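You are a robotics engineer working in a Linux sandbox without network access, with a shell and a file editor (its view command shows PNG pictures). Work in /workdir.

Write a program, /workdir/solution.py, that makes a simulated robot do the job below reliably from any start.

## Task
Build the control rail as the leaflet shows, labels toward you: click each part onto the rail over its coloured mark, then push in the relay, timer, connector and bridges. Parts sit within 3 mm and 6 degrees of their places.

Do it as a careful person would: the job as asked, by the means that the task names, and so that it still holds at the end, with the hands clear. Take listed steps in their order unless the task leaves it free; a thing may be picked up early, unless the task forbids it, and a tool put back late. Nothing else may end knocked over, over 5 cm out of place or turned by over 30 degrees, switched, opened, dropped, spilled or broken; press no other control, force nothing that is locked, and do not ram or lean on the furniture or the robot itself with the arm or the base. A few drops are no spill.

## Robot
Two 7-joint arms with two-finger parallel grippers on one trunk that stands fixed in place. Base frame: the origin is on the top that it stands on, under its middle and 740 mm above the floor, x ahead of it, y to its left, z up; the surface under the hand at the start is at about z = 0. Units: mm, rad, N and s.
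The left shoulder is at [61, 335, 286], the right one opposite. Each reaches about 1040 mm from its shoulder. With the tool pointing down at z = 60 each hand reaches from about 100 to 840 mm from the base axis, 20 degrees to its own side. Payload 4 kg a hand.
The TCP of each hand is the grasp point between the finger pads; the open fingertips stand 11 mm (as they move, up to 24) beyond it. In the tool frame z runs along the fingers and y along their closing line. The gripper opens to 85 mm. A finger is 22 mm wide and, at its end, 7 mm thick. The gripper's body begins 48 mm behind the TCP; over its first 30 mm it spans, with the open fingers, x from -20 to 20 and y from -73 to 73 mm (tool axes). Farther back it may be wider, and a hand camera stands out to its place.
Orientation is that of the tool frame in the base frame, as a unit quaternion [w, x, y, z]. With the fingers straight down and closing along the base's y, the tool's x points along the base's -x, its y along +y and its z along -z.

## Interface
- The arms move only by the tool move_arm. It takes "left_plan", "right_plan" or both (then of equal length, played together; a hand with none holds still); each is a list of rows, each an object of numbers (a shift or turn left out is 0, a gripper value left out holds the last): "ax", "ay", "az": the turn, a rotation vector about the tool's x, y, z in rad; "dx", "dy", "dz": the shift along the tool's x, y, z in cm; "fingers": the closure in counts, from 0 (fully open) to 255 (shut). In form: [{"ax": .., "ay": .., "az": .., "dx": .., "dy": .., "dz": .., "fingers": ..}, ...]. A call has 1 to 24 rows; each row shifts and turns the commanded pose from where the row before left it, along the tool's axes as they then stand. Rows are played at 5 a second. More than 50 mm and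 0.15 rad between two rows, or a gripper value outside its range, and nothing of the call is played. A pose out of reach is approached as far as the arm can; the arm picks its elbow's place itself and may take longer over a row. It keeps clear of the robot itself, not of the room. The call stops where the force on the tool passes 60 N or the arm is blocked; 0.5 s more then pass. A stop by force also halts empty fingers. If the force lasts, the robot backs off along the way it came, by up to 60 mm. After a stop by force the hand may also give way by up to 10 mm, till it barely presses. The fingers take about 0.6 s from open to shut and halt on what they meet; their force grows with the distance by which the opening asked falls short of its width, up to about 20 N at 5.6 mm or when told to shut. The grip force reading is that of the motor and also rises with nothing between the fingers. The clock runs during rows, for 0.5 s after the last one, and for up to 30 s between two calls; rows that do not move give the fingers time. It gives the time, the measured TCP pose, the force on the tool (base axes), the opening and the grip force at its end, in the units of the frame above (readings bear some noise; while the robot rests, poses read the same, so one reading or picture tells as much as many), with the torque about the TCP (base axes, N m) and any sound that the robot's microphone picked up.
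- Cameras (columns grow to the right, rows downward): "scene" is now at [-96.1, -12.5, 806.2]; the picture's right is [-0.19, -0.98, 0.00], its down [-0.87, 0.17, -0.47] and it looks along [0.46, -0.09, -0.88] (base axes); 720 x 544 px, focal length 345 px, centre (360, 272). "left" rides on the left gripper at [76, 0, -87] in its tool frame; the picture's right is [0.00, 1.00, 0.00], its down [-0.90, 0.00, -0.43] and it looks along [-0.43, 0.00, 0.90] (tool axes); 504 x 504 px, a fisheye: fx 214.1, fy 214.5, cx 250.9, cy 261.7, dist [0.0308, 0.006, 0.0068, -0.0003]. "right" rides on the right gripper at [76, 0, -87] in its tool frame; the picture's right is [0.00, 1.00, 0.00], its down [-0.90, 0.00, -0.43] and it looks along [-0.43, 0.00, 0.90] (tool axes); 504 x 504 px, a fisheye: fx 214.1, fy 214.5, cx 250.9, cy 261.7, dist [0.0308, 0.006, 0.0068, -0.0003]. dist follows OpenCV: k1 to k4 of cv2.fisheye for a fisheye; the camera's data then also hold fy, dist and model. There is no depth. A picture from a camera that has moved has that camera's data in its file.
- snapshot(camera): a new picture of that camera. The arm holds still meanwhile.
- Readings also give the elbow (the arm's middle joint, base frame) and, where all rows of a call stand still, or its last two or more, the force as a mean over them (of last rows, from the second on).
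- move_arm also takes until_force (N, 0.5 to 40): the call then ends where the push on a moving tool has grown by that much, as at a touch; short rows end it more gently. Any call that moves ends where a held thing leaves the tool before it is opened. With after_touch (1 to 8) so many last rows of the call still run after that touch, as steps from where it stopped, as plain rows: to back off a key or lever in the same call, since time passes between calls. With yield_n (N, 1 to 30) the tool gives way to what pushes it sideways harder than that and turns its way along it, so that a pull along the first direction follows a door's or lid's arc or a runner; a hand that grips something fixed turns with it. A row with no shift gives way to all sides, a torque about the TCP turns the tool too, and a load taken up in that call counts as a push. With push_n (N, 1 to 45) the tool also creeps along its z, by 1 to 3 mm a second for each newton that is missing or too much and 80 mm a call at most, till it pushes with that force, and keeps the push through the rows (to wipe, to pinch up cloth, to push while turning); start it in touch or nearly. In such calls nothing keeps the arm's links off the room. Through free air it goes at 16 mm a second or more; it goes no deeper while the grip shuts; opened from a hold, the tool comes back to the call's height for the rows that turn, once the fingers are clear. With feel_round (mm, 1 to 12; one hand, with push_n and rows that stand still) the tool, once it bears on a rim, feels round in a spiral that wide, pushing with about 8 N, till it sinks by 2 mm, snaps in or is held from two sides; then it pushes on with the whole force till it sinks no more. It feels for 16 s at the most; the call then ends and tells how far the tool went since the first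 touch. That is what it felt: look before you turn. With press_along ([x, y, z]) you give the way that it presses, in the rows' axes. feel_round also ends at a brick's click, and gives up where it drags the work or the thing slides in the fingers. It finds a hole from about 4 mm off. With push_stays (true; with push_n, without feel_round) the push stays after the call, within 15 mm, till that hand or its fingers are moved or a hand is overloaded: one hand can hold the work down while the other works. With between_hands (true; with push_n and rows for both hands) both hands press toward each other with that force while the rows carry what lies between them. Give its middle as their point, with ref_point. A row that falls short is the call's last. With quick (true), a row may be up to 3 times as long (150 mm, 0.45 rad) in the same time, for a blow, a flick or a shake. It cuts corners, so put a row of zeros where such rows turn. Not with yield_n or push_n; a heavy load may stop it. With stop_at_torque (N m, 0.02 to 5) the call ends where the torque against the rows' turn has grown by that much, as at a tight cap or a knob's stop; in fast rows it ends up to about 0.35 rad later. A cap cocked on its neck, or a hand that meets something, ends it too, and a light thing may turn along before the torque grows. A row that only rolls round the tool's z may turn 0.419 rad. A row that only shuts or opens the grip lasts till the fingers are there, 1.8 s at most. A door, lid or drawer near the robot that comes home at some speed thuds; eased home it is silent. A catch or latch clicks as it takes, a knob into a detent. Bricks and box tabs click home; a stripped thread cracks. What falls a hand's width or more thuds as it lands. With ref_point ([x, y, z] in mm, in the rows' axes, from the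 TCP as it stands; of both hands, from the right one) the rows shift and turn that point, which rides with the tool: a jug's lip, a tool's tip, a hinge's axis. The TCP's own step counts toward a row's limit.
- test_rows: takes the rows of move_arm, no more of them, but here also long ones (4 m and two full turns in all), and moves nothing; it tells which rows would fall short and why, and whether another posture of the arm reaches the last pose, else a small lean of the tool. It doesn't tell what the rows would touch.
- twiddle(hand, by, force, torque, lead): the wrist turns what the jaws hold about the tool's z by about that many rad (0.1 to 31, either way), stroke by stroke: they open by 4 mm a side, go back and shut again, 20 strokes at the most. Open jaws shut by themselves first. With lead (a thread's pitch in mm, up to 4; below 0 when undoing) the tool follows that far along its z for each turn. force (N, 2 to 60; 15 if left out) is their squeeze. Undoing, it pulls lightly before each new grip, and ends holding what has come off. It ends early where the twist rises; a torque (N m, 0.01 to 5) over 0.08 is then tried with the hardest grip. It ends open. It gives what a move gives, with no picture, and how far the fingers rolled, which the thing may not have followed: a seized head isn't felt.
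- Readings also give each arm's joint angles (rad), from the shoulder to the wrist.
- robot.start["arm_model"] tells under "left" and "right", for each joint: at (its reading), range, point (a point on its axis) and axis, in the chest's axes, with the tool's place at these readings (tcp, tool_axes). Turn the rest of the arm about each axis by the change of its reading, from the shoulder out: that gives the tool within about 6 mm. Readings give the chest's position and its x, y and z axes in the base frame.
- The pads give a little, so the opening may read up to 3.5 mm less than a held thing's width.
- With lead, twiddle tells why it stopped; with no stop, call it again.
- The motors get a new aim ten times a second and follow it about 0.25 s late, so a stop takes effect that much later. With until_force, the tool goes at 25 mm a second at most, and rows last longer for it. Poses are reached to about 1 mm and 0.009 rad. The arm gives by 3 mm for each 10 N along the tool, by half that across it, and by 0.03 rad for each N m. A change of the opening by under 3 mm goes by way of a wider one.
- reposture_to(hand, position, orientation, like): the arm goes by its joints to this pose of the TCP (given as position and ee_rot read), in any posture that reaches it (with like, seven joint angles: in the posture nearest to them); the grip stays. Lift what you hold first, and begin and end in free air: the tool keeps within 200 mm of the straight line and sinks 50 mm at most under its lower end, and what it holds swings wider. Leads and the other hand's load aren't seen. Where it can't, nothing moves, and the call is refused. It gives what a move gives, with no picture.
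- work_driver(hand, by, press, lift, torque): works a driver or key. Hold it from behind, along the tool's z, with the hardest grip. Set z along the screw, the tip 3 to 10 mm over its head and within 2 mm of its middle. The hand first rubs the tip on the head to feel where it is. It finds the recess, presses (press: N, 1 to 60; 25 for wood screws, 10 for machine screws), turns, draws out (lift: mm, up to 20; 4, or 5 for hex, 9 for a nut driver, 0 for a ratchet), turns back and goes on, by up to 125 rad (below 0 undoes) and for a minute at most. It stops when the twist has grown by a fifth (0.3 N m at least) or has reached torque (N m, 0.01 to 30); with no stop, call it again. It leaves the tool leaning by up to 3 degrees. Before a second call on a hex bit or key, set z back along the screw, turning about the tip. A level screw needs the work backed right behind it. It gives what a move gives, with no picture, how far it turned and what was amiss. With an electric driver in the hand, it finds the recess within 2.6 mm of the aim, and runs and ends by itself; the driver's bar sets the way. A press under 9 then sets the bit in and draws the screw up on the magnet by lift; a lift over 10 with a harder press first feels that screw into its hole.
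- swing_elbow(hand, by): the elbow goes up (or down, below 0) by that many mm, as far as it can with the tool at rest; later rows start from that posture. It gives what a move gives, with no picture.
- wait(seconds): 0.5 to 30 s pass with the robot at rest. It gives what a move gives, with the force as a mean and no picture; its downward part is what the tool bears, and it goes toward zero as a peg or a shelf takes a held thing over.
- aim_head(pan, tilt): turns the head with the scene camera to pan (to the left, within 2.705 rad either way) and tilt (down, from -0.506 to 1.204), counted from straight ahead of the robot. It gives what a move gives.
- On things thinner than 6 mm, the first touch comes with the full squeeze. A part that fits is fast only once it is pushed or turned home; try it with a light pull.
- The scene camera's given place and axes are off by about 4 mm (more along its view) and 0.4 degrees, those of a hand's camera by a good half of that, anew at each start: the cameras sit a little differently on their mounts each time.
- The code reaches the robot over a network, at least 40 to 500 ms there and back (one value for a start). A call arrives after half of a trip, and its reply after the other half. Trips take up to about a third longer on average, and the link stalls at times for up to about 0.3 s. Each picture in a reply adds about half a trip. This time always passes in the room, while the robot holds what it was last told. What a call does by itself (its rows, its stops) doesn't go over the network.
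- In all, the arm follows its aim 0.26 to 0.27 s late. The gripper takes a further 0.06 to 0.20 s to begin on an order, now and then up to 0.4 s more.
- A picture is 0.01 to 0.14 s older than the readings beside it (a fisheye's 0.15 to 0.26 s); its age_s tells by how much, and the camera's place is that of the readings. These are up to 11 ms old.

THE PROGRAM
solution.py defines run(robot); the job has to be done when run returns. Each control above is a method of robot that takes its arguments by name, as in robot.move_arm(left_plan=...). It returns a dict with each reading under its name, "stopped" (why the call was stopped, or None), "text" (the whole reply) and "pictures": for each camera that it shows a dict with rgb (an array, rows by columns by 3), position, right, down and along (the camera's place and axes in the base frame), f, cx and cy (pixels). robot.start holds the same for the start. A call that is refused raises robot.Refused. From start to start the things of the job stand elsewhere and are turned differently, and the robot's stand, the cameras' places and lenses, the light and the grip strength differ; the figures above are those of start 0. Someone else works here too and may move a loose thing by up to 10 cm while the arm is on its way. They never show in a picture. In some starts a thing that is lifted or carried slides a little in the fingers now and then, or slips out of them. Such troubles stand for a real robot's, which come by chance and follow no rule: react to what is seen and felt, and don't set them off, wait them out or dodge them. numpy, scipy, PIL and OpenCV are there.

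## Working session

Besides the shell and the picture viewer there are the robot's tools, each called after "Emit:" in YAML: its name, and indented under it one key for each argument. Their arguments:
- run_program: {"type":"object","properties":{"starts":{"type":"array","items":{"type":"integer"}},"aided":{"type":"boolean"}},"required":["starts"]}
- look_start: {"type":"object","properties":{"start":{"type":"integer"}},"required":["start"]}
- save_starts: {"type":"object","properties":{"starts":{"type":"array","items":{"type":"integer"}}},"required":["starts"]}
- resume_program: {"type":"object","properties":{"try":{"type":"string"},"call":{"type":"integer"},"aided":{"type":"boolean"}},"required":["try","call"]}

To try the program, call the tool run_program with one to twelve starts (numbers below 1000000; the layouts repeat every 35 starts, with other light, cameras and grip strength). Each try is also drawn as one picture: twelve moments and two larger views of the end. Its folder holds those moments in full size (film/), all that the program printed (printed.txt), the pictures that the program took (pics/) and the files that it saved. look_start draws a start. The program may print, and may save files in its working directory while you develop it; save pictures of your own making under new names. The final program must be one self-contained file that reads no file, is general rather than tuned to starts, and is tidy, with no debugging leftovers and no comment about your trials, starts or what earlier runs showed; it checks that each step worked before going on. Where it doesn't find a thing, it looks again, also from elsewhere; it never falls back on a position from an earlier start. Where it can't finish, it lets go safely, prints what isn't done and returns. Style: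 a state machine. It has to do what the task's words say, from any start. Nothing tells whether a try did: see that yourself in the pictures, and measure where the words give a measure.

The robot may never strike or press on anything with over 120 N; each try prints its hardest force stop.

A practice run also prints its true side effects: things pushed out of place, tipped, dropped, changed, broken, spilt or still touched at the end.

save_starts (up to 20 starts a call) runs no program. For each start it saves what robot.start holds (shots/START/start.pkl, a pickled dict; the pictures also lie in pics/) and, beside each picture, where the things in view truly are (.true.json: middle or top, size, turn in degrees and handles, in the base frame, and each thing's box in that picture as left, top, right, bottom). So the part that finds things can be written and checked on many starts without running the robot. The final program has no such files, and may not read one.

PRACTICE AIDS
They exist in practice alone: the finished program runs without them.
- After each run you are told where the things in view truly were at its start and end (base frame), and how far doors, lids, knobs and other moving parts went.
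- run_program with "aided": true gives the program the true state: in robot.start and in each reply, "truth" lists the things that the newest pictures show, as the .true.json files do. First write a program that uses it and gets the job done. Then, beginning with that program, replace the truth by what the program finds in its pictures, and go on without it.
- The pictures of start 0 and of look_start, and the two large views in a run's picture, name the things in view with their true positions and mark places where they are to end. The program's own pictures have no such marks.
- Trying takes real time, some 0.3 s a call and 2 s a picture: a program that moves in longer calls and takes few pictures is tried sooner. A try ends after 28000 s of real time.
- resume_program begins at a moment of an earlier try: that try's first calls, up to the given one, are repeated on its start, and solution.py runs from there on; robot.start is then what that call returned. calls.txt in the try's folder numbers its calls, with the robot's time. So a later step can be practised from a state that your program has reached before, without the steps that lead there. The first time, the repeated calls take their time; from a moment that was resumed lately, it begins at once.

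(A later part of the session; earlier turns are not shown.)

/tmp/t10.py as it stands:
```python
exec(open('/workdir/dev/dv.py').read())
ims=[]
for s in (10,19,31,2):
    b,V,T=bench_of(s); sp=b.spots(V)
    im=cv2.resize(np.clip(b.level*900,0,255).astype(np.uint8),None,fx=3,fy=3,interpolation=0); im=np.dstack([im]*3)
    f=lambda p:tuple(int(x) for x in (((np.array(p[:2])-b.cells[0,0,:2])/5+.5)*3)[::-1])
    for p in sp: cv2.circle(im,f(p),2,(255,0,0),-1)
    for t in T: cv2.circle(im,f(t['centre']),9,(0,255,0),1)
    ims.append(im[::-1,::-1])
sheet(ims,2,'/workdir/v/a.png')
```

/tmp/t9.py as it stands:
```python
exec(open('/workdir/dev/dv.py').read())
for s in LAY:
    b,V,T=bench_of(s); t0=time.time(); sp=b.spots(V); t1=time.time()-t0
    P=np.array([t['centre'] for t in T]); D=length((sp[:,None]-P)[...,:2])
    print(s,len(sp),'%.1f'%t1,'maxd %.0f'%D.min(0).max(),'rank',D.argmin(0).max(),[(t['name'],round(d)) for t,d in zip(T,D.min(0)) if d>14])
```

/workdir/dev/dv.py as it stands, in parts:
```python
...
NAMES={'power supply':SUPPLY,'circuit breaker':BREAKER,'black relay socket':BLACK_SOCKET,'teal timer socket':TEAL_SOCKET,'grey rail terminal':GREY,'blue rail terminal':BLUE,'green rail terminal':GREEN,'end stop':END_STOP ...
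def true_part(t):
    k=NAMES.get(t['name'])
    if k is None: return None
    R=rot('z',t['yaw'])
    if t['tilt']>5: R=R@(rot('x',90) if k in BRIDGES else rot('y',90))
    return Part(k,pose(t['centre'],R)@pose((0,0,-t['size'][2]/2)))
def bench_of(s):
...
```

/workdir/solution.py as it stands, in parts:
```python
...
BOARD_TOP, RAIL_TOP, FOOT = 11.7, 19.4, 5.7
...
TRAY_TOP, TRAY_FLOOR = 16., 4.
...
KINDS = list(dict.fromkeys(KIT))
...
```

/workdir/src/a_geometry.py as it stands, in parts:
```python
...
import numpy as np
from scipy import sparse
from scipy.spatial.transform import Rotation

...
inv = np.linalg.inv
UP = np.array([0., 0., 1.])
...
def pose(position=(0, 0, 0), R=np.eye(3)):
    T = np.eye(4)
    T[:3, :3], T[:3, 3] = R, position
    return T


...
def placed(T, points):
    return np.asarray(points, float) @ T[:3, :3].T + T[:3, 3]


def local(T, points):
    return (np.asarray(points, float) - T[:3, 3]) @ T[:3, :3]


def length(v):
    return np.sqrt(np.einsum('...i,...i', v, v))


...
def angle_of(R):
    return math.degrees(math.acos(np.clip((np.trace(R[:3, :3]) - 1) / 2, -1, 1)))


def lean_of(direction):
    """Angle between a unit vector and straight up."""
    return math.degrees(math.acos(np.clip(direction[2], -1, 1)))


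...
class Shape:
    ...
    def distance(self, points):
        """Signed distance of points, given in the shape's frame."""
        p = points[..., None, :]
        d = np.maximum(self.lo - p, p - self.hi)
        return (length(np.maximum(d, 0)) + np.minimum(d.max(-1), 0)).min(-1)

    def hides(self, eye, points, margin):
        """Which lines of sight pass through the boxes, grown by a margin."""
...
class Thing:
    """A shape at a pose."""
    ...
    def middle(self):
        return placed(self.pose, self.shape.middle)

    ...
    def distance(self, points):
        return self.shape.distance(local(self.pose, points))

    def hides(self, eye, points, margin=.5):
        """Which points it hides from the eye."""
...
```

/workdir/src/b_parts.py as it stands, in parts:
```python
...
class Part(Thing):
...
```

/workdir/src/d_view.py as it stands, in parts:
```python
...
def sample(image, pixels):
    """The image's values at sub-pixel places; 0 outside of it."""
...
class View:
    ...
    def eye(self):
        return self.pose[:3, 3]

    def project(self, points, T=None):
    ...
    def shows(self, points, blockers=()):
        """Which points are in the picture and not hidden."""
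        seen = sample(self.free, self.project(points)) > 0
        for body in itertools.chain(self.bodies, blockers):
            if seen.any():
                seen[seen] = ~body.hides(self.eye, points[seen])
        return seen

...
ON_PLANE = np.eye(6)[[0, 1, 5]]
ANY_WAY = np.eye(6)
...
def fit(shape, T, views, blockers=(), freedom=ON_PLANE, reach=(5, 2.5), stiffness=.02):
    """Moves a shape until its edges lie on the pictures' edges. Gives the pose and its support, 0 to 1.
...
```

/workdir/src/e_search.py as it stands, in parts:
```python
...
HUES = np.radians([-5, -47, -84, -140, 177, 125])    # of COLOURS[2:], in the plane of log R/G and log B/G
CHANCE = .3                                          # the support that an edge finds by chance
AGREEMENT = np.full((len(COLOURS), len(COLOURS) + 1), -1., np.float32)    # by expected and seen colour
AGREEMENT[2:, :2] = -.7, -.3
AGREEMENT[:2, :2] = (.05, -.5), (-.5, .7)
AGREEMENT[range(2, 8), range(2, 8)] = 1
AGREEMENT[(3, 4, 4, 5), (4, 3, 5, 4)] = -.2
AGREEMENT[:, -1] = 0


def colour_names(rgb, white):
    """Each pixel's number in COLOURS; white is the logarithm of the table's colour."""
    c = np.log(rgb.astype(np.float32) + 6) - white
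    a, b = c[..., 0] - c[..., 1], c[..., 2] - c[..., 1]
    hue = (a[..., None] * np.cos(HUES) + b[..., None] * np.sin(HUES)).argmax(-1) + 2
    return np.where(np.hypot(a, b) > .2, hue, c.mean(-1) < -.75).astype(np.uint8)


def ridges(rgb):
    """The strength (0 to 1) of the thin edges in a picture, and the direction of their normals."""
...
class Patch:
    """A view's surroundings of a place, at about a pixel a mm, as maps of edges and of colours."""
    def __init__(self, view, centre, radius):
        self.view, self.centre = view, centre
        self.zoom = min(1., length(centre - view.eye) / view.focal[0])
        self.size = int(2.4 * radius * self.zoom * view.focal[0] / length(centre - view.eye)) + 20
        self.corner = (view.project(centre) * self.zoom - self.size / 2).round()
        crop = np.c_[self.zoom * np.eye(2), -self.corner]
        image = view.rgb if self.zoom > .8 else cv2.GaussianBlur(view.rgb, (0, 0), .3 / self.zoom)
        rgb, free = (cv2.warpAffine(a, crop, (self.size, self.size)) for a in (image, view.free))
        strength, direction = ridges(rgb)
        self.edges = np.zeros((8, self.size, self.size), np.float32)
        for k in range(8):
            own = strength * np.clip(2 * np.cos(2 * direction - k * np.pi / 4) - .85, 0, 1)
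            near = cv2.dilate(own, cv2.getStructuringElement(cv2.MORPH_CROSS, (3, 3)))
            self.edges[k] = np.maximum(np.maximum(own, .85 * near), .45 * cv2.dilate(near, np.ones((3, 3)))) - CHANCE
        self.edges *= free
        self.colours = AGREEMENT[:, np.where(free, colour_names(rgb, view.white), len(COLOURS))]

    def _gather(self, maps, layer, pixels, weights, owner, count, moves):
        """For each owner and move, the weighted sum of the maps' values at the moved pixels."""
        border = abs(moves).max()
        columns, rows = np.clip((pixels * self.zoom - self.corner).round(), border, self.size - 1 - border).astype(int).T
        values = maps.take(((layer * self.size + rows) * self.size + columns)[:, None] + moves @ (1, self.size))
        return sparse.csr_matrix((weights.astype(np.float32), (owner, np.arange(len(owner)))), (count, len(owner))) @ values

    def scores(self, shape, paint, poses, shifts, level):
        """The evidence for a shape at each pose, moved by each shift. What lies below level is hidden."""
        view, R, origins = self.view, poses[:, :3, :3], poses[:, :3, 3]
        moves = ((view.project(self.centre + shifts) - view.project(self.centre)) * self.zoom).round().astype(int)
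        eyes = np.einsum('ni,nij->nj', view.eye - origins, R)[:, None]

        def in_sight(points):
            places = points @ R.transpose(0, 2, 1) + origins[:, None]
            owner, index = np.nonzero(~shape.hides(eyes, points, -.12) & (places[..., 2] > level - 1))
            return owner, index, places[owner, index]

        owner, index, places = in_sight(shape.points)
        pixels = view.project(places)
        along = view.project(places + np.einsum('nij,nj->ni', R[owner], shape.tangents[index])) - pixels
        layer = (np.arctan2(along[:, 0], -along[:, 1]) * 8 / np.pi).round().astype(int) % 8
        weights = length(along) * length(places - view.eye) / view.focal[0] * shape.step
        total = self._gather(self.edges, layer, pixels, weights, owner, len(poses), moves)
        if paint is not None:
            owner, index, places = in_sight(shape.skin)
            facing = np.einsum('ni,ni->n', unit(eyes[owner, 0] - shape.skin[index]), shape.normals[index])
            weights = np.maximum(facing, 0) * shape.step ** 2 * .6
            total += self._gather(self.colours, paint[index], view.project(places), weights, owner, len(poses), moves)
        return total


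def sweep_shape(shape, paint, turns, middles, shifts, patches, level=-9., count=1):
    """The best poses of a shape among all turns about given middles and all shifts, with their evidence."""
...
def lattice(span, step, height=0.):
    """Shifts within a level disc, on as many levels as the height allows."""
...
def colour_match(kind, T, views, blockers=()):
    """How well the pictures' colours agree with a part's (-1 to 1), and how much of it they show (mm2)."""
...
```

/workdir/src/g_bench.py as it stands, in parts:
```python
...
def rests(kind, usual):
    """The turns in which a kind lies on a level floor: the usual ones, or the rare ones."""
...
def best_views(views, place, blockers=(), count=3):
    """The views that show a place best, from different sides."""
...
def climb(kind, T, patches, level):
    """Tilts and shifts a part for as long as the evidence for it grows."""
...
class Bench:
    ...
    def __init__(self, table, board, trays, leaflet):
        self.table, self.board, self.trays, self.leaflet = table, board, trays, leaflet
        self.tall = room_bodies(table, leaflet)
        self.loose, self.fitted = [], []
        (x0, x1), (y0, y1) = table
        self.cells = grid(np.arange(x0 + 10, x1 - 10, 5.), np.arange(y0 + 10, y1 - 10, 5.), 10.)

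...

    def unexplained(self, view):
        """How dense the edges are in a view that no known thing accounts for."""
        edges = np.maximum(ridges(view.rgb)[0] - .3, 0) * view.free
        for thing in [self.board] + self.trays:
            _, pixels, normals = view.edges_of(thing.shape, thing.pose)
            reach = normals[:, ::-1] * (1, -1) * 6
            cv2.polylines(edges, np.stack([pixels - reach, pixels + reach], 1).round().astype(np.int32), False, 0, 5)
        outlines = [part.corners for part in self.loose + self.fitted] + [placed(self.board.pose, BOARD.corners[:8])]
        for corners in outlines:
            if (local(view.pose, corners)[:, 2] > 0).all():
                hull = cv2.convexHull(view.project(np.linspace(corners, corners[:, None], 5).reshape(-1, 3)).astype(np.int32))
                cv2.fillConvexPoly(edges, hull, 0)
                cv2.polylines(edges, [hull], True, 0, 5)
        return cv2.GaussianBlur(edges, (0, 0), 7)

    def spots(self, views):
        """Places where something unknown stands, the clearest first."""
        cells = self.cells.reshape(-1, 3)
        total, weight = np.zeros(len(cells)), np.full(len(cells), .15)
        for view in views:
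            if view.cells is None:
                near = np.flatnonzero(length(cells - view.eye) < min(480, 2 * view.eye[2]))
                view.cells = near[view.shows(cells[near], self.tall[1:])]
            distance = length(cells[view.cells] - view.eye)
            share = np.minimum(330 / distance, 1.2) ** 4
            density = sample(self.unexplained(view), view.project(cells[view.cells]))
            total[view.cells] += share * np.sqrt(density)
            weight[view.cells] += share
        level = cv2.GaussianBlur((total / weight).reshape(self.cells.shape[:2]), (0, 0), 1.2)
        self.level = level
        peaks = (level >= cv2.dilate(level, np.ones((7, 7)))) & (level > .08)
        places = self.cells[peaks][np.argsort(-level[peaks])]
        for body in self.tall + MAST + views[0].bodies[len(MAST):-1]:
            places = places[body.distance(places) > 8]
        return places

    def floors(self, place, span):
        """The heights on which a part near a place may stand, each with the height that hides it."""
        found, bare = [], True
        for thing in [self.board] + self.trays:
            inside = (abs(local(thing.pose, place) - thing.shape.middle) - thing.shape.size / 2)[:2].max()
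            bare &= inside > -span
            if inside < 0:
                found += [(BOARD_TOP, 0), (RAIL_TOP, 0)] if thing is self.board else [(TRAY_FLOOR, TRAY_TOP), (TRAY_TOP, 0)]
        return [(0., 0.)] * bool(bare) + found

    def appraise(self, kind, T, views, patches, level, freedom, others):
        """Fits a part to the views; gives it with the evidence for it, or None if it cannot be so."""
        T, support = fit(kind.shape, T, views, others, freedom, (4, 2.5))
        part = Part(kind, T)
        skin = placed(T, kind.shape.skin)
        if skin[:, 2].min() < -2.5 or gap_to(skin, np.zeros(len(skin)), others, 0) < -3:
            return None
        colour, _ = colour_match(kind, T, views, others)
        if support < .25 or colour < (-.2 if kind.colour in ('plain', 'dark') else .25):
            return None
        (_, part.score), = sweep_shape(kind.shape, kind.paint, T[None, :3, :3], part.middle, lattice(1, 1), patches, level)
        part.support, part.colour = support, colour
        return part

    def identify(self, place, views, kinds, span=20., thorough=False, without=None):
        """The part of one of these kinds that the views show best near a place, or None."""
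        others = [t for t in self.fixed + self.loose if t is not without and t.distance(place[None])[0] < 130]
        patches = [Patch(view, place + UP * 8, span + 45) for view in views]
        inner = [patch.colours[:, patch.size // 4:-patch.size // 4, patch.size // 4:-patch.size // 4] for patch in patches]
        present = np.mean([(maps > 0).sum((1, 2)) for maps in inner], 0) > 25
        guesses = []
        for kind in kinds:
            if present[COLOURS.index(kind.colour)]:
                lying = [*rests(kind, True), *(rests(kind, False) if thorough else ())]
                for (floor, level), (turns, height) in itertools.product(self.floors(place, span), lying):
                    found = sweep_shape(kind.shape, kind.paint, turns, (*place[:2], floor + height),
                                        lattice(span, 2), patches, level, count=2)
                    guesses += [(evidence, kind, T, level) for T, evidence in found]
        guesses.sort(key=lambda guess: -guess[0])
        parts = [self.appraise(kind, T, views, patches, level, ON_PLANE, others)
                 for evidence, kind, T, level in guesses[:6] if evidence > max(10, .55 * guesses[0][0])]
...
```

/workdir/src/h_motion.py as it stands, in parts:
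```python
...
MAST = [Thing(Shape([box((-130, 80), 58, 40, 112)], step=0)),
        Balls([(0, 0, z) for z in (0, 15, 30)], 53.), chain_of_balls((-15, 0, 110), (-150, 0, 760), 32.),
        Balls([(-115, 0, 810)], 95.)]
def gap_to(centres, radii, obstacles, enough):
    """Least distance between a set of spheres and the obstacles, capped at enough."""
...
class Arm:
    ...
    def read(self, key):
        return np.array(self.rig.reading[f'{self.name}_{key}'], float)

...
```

View /workdir/v/a.png

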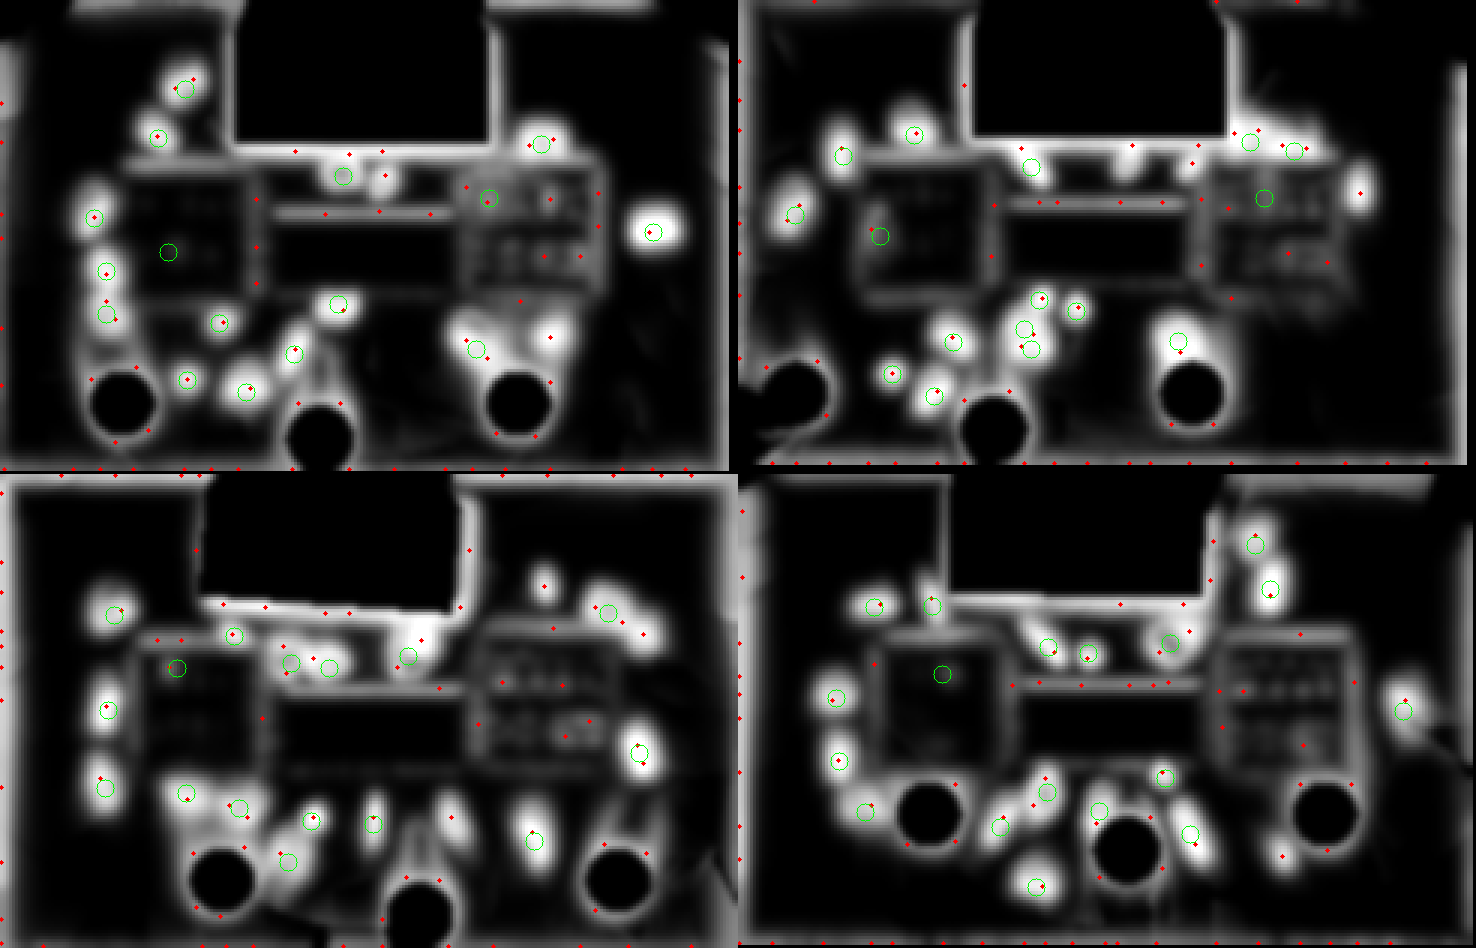

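```bash
cd /workdir; python3 - <<'E'
p='/workdir/src/g_bench.py'; s=open(p).read()
a=s.index('    def unexplained'); b=s.index('    def floors')
s=s[:a]+'''    def spots(self, views):
        """Places on the bare table with edges that no known thing accounts for, the clearest first."""
        cells = self.cells.reshape(-1, 3)
        total, weight = np.zeros(len(cells)), np.full(len(cells), .15)
        for view in views:
            if view.cells is None:
                near = np.flatnonzero(length(cells - view.eye) < min(480, 2 * view.eye[2]))
                view.cells = near[view.shows(cells[near], self.tall[1:])]
                strength, direction = ridges(view.rgb)
                strength = np.maximum(strength - .3, 0) * view.free
                edges = cv2.GaussianBlur(np.dstack([strength * f(2 * direction) for f in (np.ones_like, np.cos, np.sin)]), (0, 0), 2)
                view.edges = sample(edges, view.project(cells[view.cells]))
            bare = np.ones(len(view.cells), bool)
            for thing in self.fixed + self.loose:
                bare &= ~Thing(thing.shape.hull, thing.pose).hides(view.eye, cells[view.cells], 5)
            edges = np.zeros((len(cells), 3), np.float32)
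            edges[view.cells[bare]] = view.edges[bare]
            edges = cv2.GaussianBlur(edges.reshape(self.cells.shape), (0, 0), 2.2).reshape(-1, 3)[view.cells]
            share = np.minimum(330 / length(cells[view.cells] - view.eye), 1.2) ** 4
            total[view.cells] += share * np.sqrt(np.maximum(edges[:, 0] - length(edges[:, 1:]), 0))
            weight[view.cells] += share
        level = cv2.GaussianBlur((total / weight).reshape(self.cells.shape[:2]), (0, 0), 1.2)
        self.level = level
        peaks = (level >= cv2.dilate(level, np.ones((7, 7)))) & (level > .06)
        return self.cells[peaks][np.argsort(-level[peaks])]

'''+s[b:]
s=s.replace("np.arange(x0 + 10, x1 - 10, 5.), np.arange(y0 + 10, y1 - 10, 5.), 10.)","np.arange(x0 + 15, x1 - 15, 5.), np.arange(y0 + 15, y1 - 15, 5.), 15.)")
open(p,'w').write(s)
E
python3 /tmp/t9.py;python3 /tmp/t10.py
```

```text
0 38 1.2 maxd 111 rank 29 [('blue bridge', 111), ('black relay socket', 21), ('teal timer socket', 20), ('grey rail terminal', 24), ('grey rail terminal', 23), ('grey rail terminal', 17), ('blue rail terminal', 23), ('blue rail terminal', 18), ('end stop', 17)]
2 34 1.0 maxd 117 rank 26 [('red bridge', 117), ('power supply', 37), ('circuit breaker', 18), ('black relay socket', 23), ('teal timer socket', 15), ('grey rail terminal', 18), ('grey rail terminal', 16), ('grey rail terminal', 16), ('blue rail terminal', 18), ('yellow timer', 17)]
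3 43 1.2 maxd 86 rank 37 [('power supply', 20), ('circuit breaker', 34), ('black relay socket', 14), ('teal timer socket', 21), ('grey rail terminal', 16), ('grey rail terminal', 18), ('grey rail terminal', 86), ('grey rail terminal', 15), ('blue rail terminal', 15), ('blue rail terminal', 30), ('end stop', 17)]
5 33 1.2 maxd 126 rank 18 [('red bridge', 126), ('power supply', 15), ('circuit breaker', 21), ('black relay socket', 21), ('teal timer socket', 18), ('grey rail terminal', 15), ('grey rail terminal', 17), ('grey rail terminal', 16), ('blue rail terminal', 18), ('blue rail terminal', 16), ('end stop', 93)]
8 37 1.2 maxd 100 rank 23 [('circuit breaker', 19), ('black relay socket', 18), ('teal timer socket', 100), ('grey rail terminal', 15), ('grey rail terminal', 23), ('grey rail terminal', 16), ('grey rail terminal', 17), ('blue rail terminal', 18), ('end stop', 18)]
10 34 1.2 maxd 111 rank 23 [('red bridge', 111), ('power supply', 83), ('circuit breaker', 21), ('black relay socket', 20), ('teal timer socket', 17), ('grey rail terminal', 22), ('grey rail terminal', 18), ('grey rail terminal', 17), ('grey rail terminal', 15), ('blue rail terminal', 22), ('blue rail terminal', 17), ('end stop', 18)]
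13 34 1.2 maxd 48 rank 32 [('power supply', 18), ('circuit breaker', 21), ('black relay socket', 19), ('teal timer socket', 21), ('grey rail terminal', 48), ('grey rail terminal', 18), ('grey rail terminal', 18), ('blue rail terminal', 35), ('blue rail terminal', 16), ('green rail terminal', 14), ('end stop', 16)]
19 29 1.1 maxd 140 rank 21 [('power supply', 22), ('circuit breaker', 20), ('black relay socket', 89), ('teal timer socket', 22), ('grey rail terminal', 15), ('grey rail terminal', 19), ('grey rail terminal', 18), ('blue rail terminal', 21), ('blue rail terminal', 140), ('green rail terminal', 25), ('end stop', 26)]
21 36 1.1 maxd 76 rank 23 [('red bridge', 63), ('power supply', 34), ('circuit breaker', 25), ('black relay socket', 20), ('teal timer socket', 76), ('grey rail terminal', 16), ('blue rail terminal', 19), ('end stop', 15)]
22 33 1.1 maxd 54 rank 32 [('power supply', 54), ('circuit breaker', 19), ('black relay socket', 19), ('teal timer socket', 16), ('grey rail terminal', 19), ('grey rail terminal', 19), ('blue rail terminal', 16), ('blue rail terminal', 19), ('green rail terminal', 18), ('end stop', 48)]
23 38 1.2 maxd 22 rank 34 [('power supply', 22), ('circuit breaker', 16), ('black relay socket', 19), ('teal timer socket', 17), ('grey rail terminal', 17), ('grey rail terminal', 21), ('grey rail terminal', 15), ('grey rail terminal', 15), ('blue rail terminal', 17), ('blue rail terminal', 17), ('green rail terminal', 16), ('end stop', 18)]
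26 36 1.1 maxd 58 rank 35 [('red bridge', 46), ('power supply', 19), ('circuit breaker', 24), ('black relay socket', 19), ('teal timer socket', 18), ('grey rail terminal', 24), ('grey rail terminal', 57), ('grey rail terminal', 17), ('blue rail terminal', 58), ('blue rail terminal', 15), ('end stop', 17)]
27 35 1.5 maxd 96 rank 34 [('red bridge', 60), ('power supply', 26), ('circuit breaker', 15), ('black relay socket', 22), ('teal timer socket', 17), ('blue rail terminal', 19), ('blue rail terminal', 17), ('green rail terminal', 96), ('end stop', 17)]
30 40 1.2 maxd 21 rank 29 [('circuit breaker', 21), ('black relay socket', 17), ('teal timer socket', 19), ('grey rail terminal', 19), ('grey rail terminal', 17), ('grey rail terminal', 15), ('grey rail terminal', 14), ('blue rail terminal', 17), ('end stop', 16)]
31 42 1.3 maxd 73 rank 41 [('blue bridge', 73), ('power supply', 28), ('circuit breaker', 21), ('black relay socket', 19), ('teal timer socket', 22), ('grey rail terminal', 18), ('grey rail terminal', 16), ('grey rail terminal', 19), ('grey rail terminal', 29), ('blue rail terminal', 15), ('blue rail terminal', 17), ('green rail terminal', 29), ('end stop', 18)]
```

View /workdir/v/a.png

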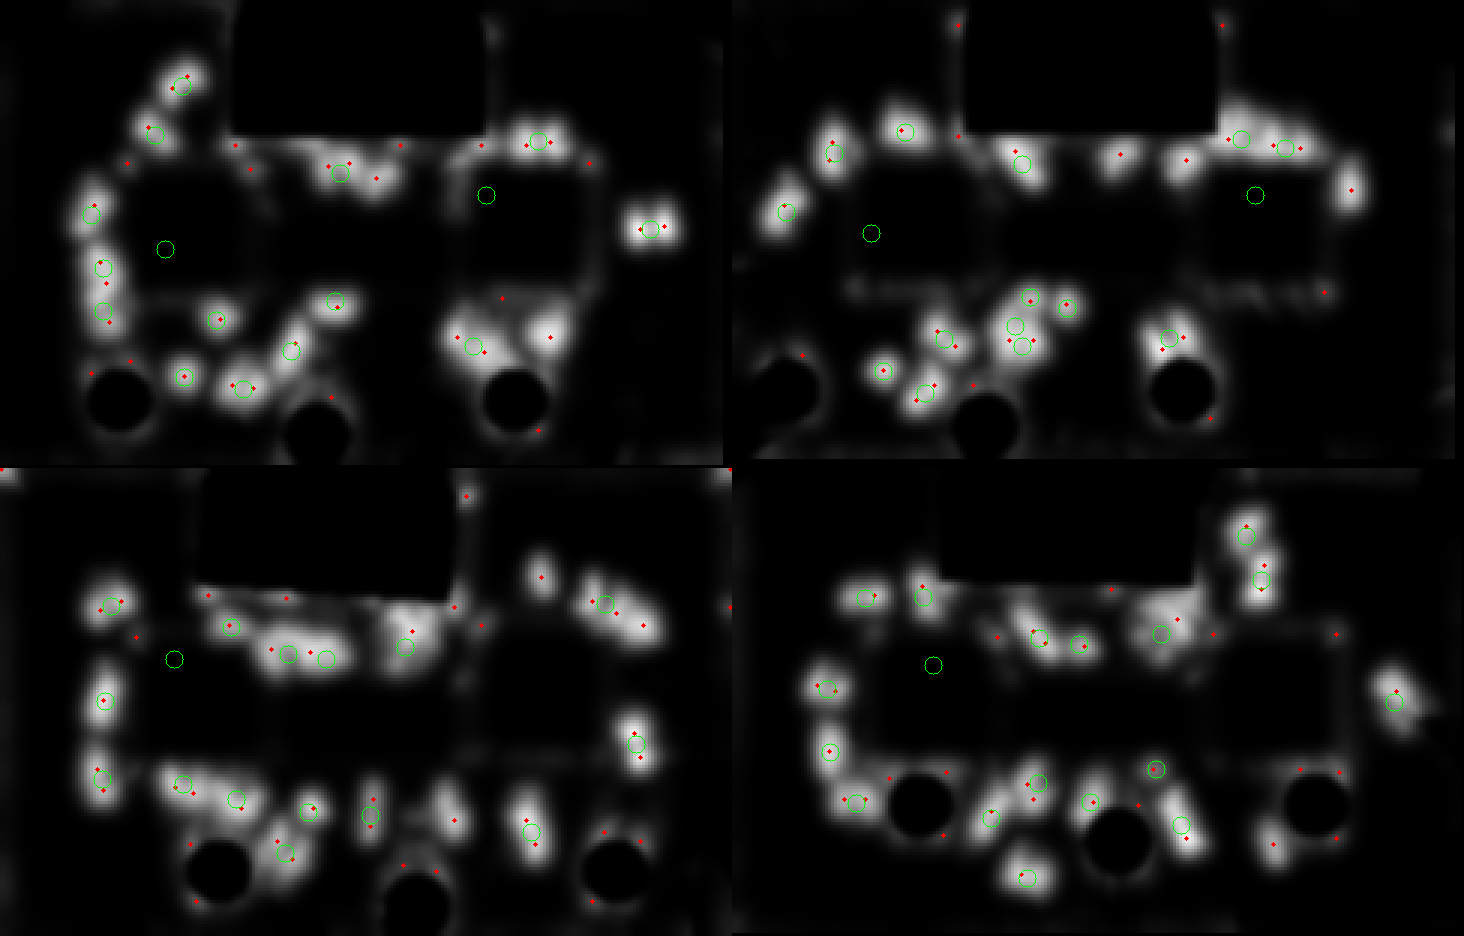

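```bash
cd /workdir; python3 - <<'E'
p='/workdir/src/g_bench.py'; s=open(p).read()
a=s.index('    def spots'); b=s.index('    def floors')
s=s[:a]+'''    def spots(self, views):
        """Places with edges or colours that no known thing accounts for, the clearest first."""
        cells = self.cells.reshape(-1, 3)
        total, weight = np.zeros(len(cells)), np.full(len(cells), .15)
        for view in views:
            if view.cells is None:
                near = np.flatnonzero(length(cells - view.eye) < min(480, 2 * view.eye[2]))
                view.cells = near[view.shows(cells[near], self.tall[1:])]
                strength, direction = ridges(view.rgb)
                strength = np.maximum(strength - .3, 0)
                maps = np.dstack([strength, strength * np.cos(2 * direction), strength * np.sin(2 * direction),
                                  colour_names(view.rgb, view.white) > 1]) * view.free[..., None]
                view.signs = sample(cv2.GaussianBlur(maps, (0, 0), 2), view.project(cells[view.cells]))
            signs = np.zeros((len(cells), 4), np.float32)
            signs[view.cells] = view.signs
            for thing in self.fixed + self.loose:
                covered = Thing(thing.shape.hull, thing.pose).hides(view.eye, cells[view.cells], 4)
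                signs[view.cells[covered], :3 if thing in self.trays else 4] = 0
            signs = cv2.GaussianBlur(signs.reshape(len(self.cells), -1, 4), (0, 0), 2.2).reshape(-1, 4)[view.cells]
            corners = np.maximum(signs[:, 0] - length(signs[:, 1:3]), 0)
            share = np.minimum(330 / length(cells[view.cells] - view.eye), 1.2) ** 4
            total[view.cells] += share * np.sqrt(corners + .15 * signs[:, 3] ** 2)
            weight[view.cells] += share
        level = cv2.GaussianBlur((total / weight).reshape(self.cells.shape[:2]), (0, 0), 2.2)
        self.level = level
        peaks = (level >= cv2.dilate(level, np.ones((5, 5)))) & (level > .05)
        return self.cells[peaks][np.argsort(-level[peaks])]

'''+s[b:]
a=s.index('    def floors')
s=s[:a]+'''    def floors(self, place, span):
        """The heights on which a part near a place may stand, each with the height that hides it."""
        found, bare = [], True
        for thing in [self.board] + self.trays:
            outside = (abs(local(thing.pose, place) - thing.shape.middle) - thing.shape.size / 2)[:2].max()
            bare &= outside > -span
            if outside < 0:
                found += [(BOARD_TOP, 0), (RAIL_TOP, 0)] if thing is self.board else [(TRAY_FLOOR, TRAY_TOP), (TRAY_TOP, 0)]
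        return [(0., 0.)] * bool(bare) + found

    def appraise(self, kind, T, views, patches, level, freedom, others):
        """Fits a part to the views; gives it with the evidence for it, or None if it cannot be so."""
        T, support = fit(kind.shape, T, views, others, freedom, (4, 2.5))
        part = Part(kind, T)
        skin = placed(T, kind.shape.skin)
        room = gap_to(skin, np.zeros(len(skin)), self.fixed + MAST + self.tall, skin[:, 2].min())
        colour, _ = colour_match(kind, T, views, others)
        if not -3 < room < 3 or support < .25 or colour < (-.2 if kind.colour in ('plain', 'dark') else .25):
            return None
        (_, part.score), = sweep_shape(kind.shape, kind.paint, T[None, :3, :3], part.middle, lattice(1, 1), patches, level)
        part.support, part.colour = support, colour
        return part

    def identify(self, place, views, kinds, span=None, thorough=False):
        """The part of one of these kinds that the views show best near a place, or None."""
        others = [t for t in self.fixed + self.loose if t.distance(place[None])[0] < 130]
        patches = [Patch(view, place + UP * 5, 70) for view in views]
        inner = [patch.colours[:, patch.size // 3:-patch.size // 3, patch.size // 3:-patch.size // 3] for patch in patches]
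        present = np.mean([(maps > 0).sum((1, 2)) for maps in inner], 0) > 25
        guesses = []
        for kind in kinds:
            if present[COLOURS.index(kind.colour)]:
                shifts = lattice(span or 8 + .55 * kind.shape.radius, 2.3)
                lying = [*rests(kind, True), *(rests(kind, False) if thorough else ())]
                for (floor, level), (turns, height) in itertools.product(self.floors(place, 25), lying):
                    found = sweep_shape(kind.shape, kind.paint, turns, (*place[:2], floor + height), shifts, patches, level, 2)
                    guesses += [(evidence, kind, T, level) for T, evidence in found]
        guesses.sort(key=lambda guess: -guess[0])
        guesses = [guess for guess in guesses if guess[0] > max(10, .5 * guesses[0][0])]
        parts = [self.appraise(kind, T, views, patches, level, ON_PLANE, others) for _, kind, T, level in guesses[:6]]
        if thorough:
            for _, kind, T, level in guesses[:8]:
                parts.append(self.appraise(kind, climb(kind, T, patches, level)[0], views, patches, level, ANY_WAY, others))
                if parts[-1]:
                    parts[-1].score *= .88
        return max(filter(None, parts), key=lambda part: part.score, default=None)
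'''
open(p,'w').write(s)
E
cat >> dev/dv.py <<'E'
def match(p,T):
    c=[(length(np.array(t['centre'])-p.middle),t) for t in T if NAMES.get(t['name']) is p.kind]
    if not c: return 'new'
    d,t=min(c,key=lambda x:x[0]); q=true_part(t)
    a=min(angle_of(inv(q.pose)@p.pose@w) for w in p.kind.twins)
    return 'FALSE' if d>12 else 'ok' if d<2.5 and a<5 else 'off %.1f %.0f'%(d,a)
E
cat > /tmp/t11.py <<'E'
exec(open('/workdir/dev/dv.py').read())
for s in map(int,sys.argv[1:]):
    b,V,T=bench_of(s); t0=time.time(); sp=b.spots(V)
    for pl in sp:
        if any(p.distance(pl[None])[0]<8 for p in b.loose): continue
        vs=best_views(V,pl,b.tall[1:]); t1=time.time()
        p=b.identify(pl,vs,KINDS) if vs else None
        if p:
            print(s,pl[:2],'%-15s'%p.kind.name,p.middle.round(),'up %.0f'%lean_of(p.pose[:3,2]),'%.0f %.2f %.2f'%(p.score,p.support,p.colour),match(p,T),'%.2fs'%(time.time()-t1)); b.loose.append(p)
        else: print(s,pl[:2],len(vs),None,'%.2fs'%(time.time()-t1))
    print(time.time()-t0)
E
python3 /tmp/t11.py 0 10
```

```text
0 [ 431.   -513.04] teal socket     [ 435. -514.   14.] up 0 363 0.51 0.98 ok 1.96s
0 [ 136.   -268.04] relay           [ 130. -267.   18.] up 0 207 0.58 0.83 new 1.61s
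0 [471.   -73.04] blue terminal   [459. -74.  23.] up 0 267 0.55 0.91 ok 1.69s
0 [171.   226.96] green terminal  [167. 227.  23.] up 0 234 0.64 0.84 ok 1.40s
0 [326.   401.96] green terminal  [329. 405.  23.] up 0 236 0.63 0.87 ok 1.56s
0 [431.   366.96] blue terminal   [431. 368.  23.] up 0 266 0.66 0.88 ok 1.59s
0 [ 496.   -378.04] timer           [ 493. -378.   18.] up 0 157 0.57 0.77 new 1.39s
0 [ 561.   -348.04] power supply    [ 559. -338.   28.] up 0 325 0.61 0.22 ok 1.58s
0 [ 211.   -533.04] breaker         [ 211. -529.   31.] up 0 110 0.55 0.06 ok 1.56s
0 [ 506.   -513.04] black socket    [ 527. -505.   14.] up 0 280 0.51 0.57 ok 1.48s
0 [ 71.   141.96] grey terminal   [ 59. 146.  23.] up 0 52 0.48 -0.01 ok 1.49s
0 [421.    86.96] grey terminal   [410.  75.  23.] up 0 59 0.48 0.01 ok 1.56s
0 [526.   321.96] grey terminal   [518. 315.  23.] up 0 49 0.54 -0.05 ok 1.45s
0 [211.    36.96] red bridge      [204.  43.   4.] up 90 111 0.58 0.83 ok 1.35s
0 [411.    21.96] grey terminal   [418.   1.  23.] up 0 45 0.50 -0.08 ok 1.56s
0 [561.   181.96] end stop        [550. 191.  19.] up 0 161 0.68 0.59 ok 1.69s
0 [ 221.   -128.04] red bridge      [ 221. -128.    4.] up 90 122 0.55 0.83 ok 1.89s
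0 [731.   531.96] relay           [725. 556.  18.] up 0 84 0.26 0.96 new 1.11s
0 [521.    21.96] 3 None 1.35s
0 [511.   136.96] 3 None 1.34s
0 [ 731.   -283.04] 2 None 1.31s
0 [ 526.   -118.04] 3 None 1.50s
0 [ 111.   -378.04] 3 None 1.89s
0 [66.   26.96] 3 None 1.59s
0 [ 446.   -258.04] 3 None 1.71s
0 [126.   311.96] 3 None 1.34s
0 [301.   101.96] blue bridge     [297. 100.   4.] up 90 108 0.65 0.81 ok 1.97s
0 [ 71.   -23.04] 3 None 1.58s
0 [106.   381.96] 3 None 1.33s
46.98985290527344
10 [ 170.   -383.49] timer           [ 173. -387.   18.] up 0 204 0.71 0.85 new 2.23s
10 [ 345.   -553.49] teal socket     [ 345. -555.   14.] up 0 427 0.73 0.97 ok 2.23s
10 [275.   356.51] green terminal  [280. 356.  23.] up 0 231 0.57 0.88 ok 2.63s
10 [590.   226.51] blue terminal   [583. 225.  23.] up 0 221 0.53 0.91 ok 2.22s
10 [ 430.   -103.49] relay           [ 423. -103.   18.] up 0 187 0.56 0.90 new 2.16s
10 [215.   -28.49] green terminal  [225. -30.  23.] up 0 215 0.62 0.83 ok 1.85s
10 [210.   356.51] blue terminal   [209. 357.  23.] up 0 232 0.55 0.89 ok 1.87s
10 [ 140.   -278.49] breaker         [ 150. -260.   31.] up 0 137 0.69 0.04 ok 1.68s
10 [150.    36.51] grey terminal   [140.  43.  23.] up 0 58 0.54 -0.10 ok 1.73s
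10 [ 490.   -348.49] black socket    [ 490. -369.   11.] up 90 233 0.67 0.61 off 0.7 180 1.93s
10 [195.   161.51] red bridge      [192. 168.   4.] up 90 97 0.55 0.78 ok 1.98s
10 [100.   221.51] blue bridge     [ 99. 222.   4.] up 90 99 0.58 0.84 ok 1.80s
10 [ 80.   111.51] grey terminal   [ 79. 123.  23.] up 0 45 0.59 -0.15 ok 1.82s
10 [455.   -53.49] grey terminal   [439. -38.  23.] up 0 46 0.53 -0.12 ok 1.75s
10 [380.   371.51] grey terminal   [368. 375.  23.] up 0 35 0.44 -0.06 ok 1.51s
10 [510.   276.51] end stop        [501. 269.  19.] up 0 126 0.58 0.57 ok 1.54s
10 [ 480.   -273.49] 3 None 1.86s
10 [ 400.   -383.49] connector       [ 400. -384.   17.] up 0 81 0.70 1.00 new 2.89s
10 [485.   136.51] 3 None 1.42s
10 [310.   251.51] red bridge      [310. 255.  20.] up 90 62 0.32 0.80 off 4.5 177 2.69s
10 [450.   111.51] 3 None 1.54s
10 [ 460.   -448.49] 3 None 1.44s
10 [450.   316.51] 3 None 1.42s
10 [130.   316.51] 3 None 1.52s
10 [110.   376.51] 3 None 1.44s
10 [ 230.   -323.49] 3 None 1.57s
10 [   5.   -363.49] 3 None 1.18s
52.09629464149475
```

```bash
cd /workdir; python3 -m cProfile -s tottime /tmp/t11.py 0 | sed -n '30,52p'; echo $OMP_NUM_THREADS; python3 -c "import numpy; print(numpy.__version__)"; nproc
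```

```text
49.072532176971436
         1804914 function calls (1788850 primitive calls) in 50.295 seconds

   Ordered by: internal time

   ncalls  tottime  percall  cumtime  percall filename:lineno(function)
     2322   18.800    0.008   34.829    0.015 e_search.py:57(_gather)
     2322   11.167    0.005   11.167    0.005 {method 'take' of 'numpy.ndarray' objects}
     3079    5.258    0.002    5.746    0.002 a_geometry.py:155(hides)
     2322    3.462    0.001    3.462    0.001 {built-in method scipy.sparse._sparsetools.csr_matvecs}
     1161    1.238    0.001   45.088    0.039 e_search.py:64(scores)
     7724    1.138    0.000    1.772    0.000 d_view.py:46(project)
     2322    1.019    0.000    6.854    0.003 e_search.py:70(in_sight)
    57762    0.977    0.000    0.977    0.000 {method 'reduce' of 'numpy.ufunc' objects}
    22807    0.760    0.000    0.760    0.000 {built-in method numpy._core._multiarray_umath.c_einsum}
      224    0.698    0.003    0.999    0.004 e_search.py:15(colour_names)
     5176    0.490    0.000    0.655    0.000 a_geometry.py:207(sight_distance)
    10516    0.369    0.000    0.378    0.000 a_geometry.py:53(local)
    14774    0.203    0.000    0.203    0.000 {method 'astype' of 'numpy.ndarray' objects}
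      108    0.174    0.002    0.617    0.006 e_search.py:23(ridges)
    18246    0.174    0.000    0.615    0.000 a_geometry.py:57(length)
      155    0.159    0.001    0.159    0.001 {GaussianBlur}
        1    0.151    0.151    2.137    2.137 g_bench.py:71(spots)

2.3.5
2
```

```bash
cd /workdir; python3 - <<'E'
p='/workdir/src/e_search.py'; s=open(p).read()
s=s.replace('''        values = maps.take(((layer * self.size + rows) * self.size + columns)[:, None] + moves @ (1, self.size))
        return sparse.csr_matrix((weights.astype(np.float32), (owner, np.arange(len(owner)))), (count, len(owner))) @ values
''','''        starts, offsets = ((layer * self.size + rows) * self.size + columns)[:, None], moves @ (1, self.size)
        ends, weights = np.searchsorted(owner, np.arange(count + 1)), weights.astype(np.float32)
        return np.array([weights[a:b] @ maps.take(starts[a:b] + offsets) for a, b in zip(ends, ends[1:])])
''')
s=s.replace('''        self.colours = AGREEMENT[:, np.where(free, colour_names(rgb, view.white), len(COLOURS))]
''','''        self.names = np.where(free, colour_names(rgb, view.white), UNSEEN)
        self.colours = AGREEMENT.take(self.names, axis=1)
''')
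s=s.replace('''AGREEMENT = np.full((len(COLOURS), len(COLOURS) + 1), -1., np.float32)    # by expected and seen colour
AGREEMENT[2:, :2] = -.7, -.3
AGREEMENT[:2, :2] = (.05, -.5), (-.5, .7)
AGREEMENT[range(2, 8), range(2, 8)] = 1
AGREEMENT[(3, 4, 4, 5), (4, 3, 5, 4)] = -.2
AGREEMENT[:, -1] = 0
''','''DIM, UNSEEN = len(COLOURS), len(COLOURS) + 1
AGREEMENT = np.array([    # rows: the expected colour; columns: the seen one, then dim and unseen
    [.05, -.4, -1, -1, -1, -1, -1, -1, 0, 0],
    [-.6, .7, -1, -1, -1, -1, -1, -1, .1, 0],
    [-.7, -.3, 1, -.6, -1, -1, -1, -1, -.6, 0],
    [-.7, -.3, -.3, 1, -.3, -1, -1, -1, -.6, 0],
    [-.7, -.3, -1, -.3, 1, -.3, -1, -1, -.6, 0],
    [-.7, -.3, -1, -1, -.2, 1, -.5, -1, -.6, 0],
    [-.7, -.3, -1, -1, -1, -.5, 1, -.6, -.6, 0],
    [-.7, -.3, -1, -1, -1, -1, -.6, 1, -.6, 0]], np.float32)
''')
s=s.replace('''    c = np.log(rgb.astype(np.float32) + 6) - white
    a, b = c[..., 0] - c[..., 1], c[..., 2] - c[..., 1]
    hue = (a[..., None] * np.cos(HUES) + b[..., None] * np.sin(HUES)).argmax(-1) + 2
    return np.where(np.hypot(a, b) > .2, hue, c.mean(-1) < -.75).astype(np.uint8)
''','''    r, g, b = (np.log(rgb[..., k].astype(np.float32) + 6) - float(white[k]) for k in range(3))
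    names = np.select([r + g + b < -3, r + g + b < -1.8], [COLOURS.index('dark'), DIM], COLOURS.index('plain'))
    vivid = np.hypot(r - g, b - g) > .2
    names[vivid] = 2 + np.cos(np.arctan2(b - g, r - g)[vivid][:, None] - HUES).argmax(1)
    return names
''')
s=s.replace('''"""Each pixel's number in COLOURS; white''','''"""Each pixel's number in COLOURS, or DIM; white''')
s=s.replace('''        def in_sight(points):
            places = points @ R.transpose(0, 2, 1) + origins[:, None]
            owner, index = np.nonzero(~shape.hides(eyes, points, -.12) & (places[..., 2] > level - 1))
            return owner, index, places[owner, index]
''','''        stride = 2 if len(poses) > 1 else 1

        def in_sight(points):
            places = points[::stride] @ R.transpose(0, 2, 1) + origins[:, None]
            owner, index = np.nonzero(~shape.hides(eyes, points[::stride], -.12) & (places[..., 2] > level - 1))
            return owner, index * stride, places[owner, index]
''')
s=s.replace("        return total\n\n\ndef sweep_shape","        return total * stride\n\n\ndef sweep_shape")
open(p,'w').write(s)
p='/workdir/src/a_geometry.py'; s=open(p).read()
s=s.replace("from scipy import sparse\n","")
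open(p,'w').write(s)
p='/workdir/src/g_bench.py'; s=open(p).read()
s=s.replace("colour_names(view.rgb, view.white) > 1])","np.isin(colour_names(view.rgb, view.white), range(2, DIM))])")
s=s.replace("support < .25","support < .3")
open(p,'w').write(s)
E
python3 -m cProfile -s tottime /tmp/t11.py 0 | sed -n '8,48p'
```

```text
0 [ 561.   -348.04] power supply    [ 559. -338.   28.] up 0 335 0.61 0.24 ok 0.83s
0 [ 211.   -533.04] breaker         [ 211. -529.   31.] up 0 109 0.55 0.06 ok 0.79s
0 [ 506.   -513.04] black socket    [ 527. -505.   14.] up 0 259 0.50 0.50 ok 0.81s
0 [ 71.   141.96] grey terminal   [ 59. 146.  23.] up 0 56 0.48 0.01 ok 0.58s
0 [421.    86.96] grey terminal   [410.  75.  23.] up 0 63 0.48 0.03 ok 0.58s
0 [526.   321.96] grey terminal   [518. 315.  23.] up 0 60 0.54 0.02 ok 0.61s
0 [211.    36.96] red bridge      [204.  43.   4.] up 90 111 0.58 0.83 ok 0.65s
0 [411.    21.96] grey terminal   [418.   1.  23.] up 0 65 0.50 0.01 ok 0.59s
0 [561.   181.96] end stop        [550. 191.  19.] up 0 144 0.68 0.44 ok 0.54s
0 [ 221.   -128.04] red bridge      [ 221. -128.    4.] up 90 122 0.55 0.83 ok 0.63s
0 [731.   531.96] 2 None 0.35s
0 [521.    21.96] 3 None 0.55s
0 [511.   136.96] 3 None 0.44s
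0 [ 731.   -283.04] 2 None 0.36s
0 [ 526.   -118.04] 3 None 0.43s
0 [ 111.   -378.04] 3 None 0.50s
0 [66.   26.96] 3 None 0.51s
0 [ 446.   -258.04] 3 None 0.50s
0 [126.   311.96] 3 None 0.51s
0 [301.   101.96] blue bridge     [297. 100.   4.] up 90 107 0.65 0.81 ok 0.65s
0 [ 71.   -23.04] 3 None 0.51s
0 [106.   381.96] 3 None 0.43s
19.24464249610901
         1325524 function calls (1310316 primitive calls) in 20.564 seconds

   Ordered by: internal time

   ncalls  tottime  percall  cumtime  percall filename:lineno(function)
     2382    4.894    0.002    9.804    0.004 e_search.py:63(_gather)
   111187    4.643    0.000    4.643    0.000 {method 'take' of 'numpy.ndarray' objects}
     3110    2.820    0.001    3.124    0.001 a_geometry.py:154(hides)
     1191    0.780    0.001   15.808    0.013 e_search.py:71(scores)
     7814    0.777    0.000    1.246    0.000 d_view.py:46(project)
     2382    0.600    0.000    3.753    0.002 e_search.py:79(in_sight)
    23002    0.587    0.000    0.587    0.000 {built-in method numpy._core._multiarray_umath.c_einsum}
    38350    0.523    0.000    0.523    0.000 {method 'reduce' of 'numpy.ufunc' objects}
     5023    0.495    0.000    0.664    0.000 a_geometry.py:206(sight_distance)
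    10557    0.261    0.000    0.269    0.000 a_geometry.py:52(local)
      218    0.235    0.001    0.352    0.002 e_search.py:19(colour_names)
      108    0.175    0.002    0.615    0.006 e_search.py:28(ridges)
    10432    0.174    0.000    0.174    0.000 {method 'astype' of 'numpy.ndarray' objects}
```

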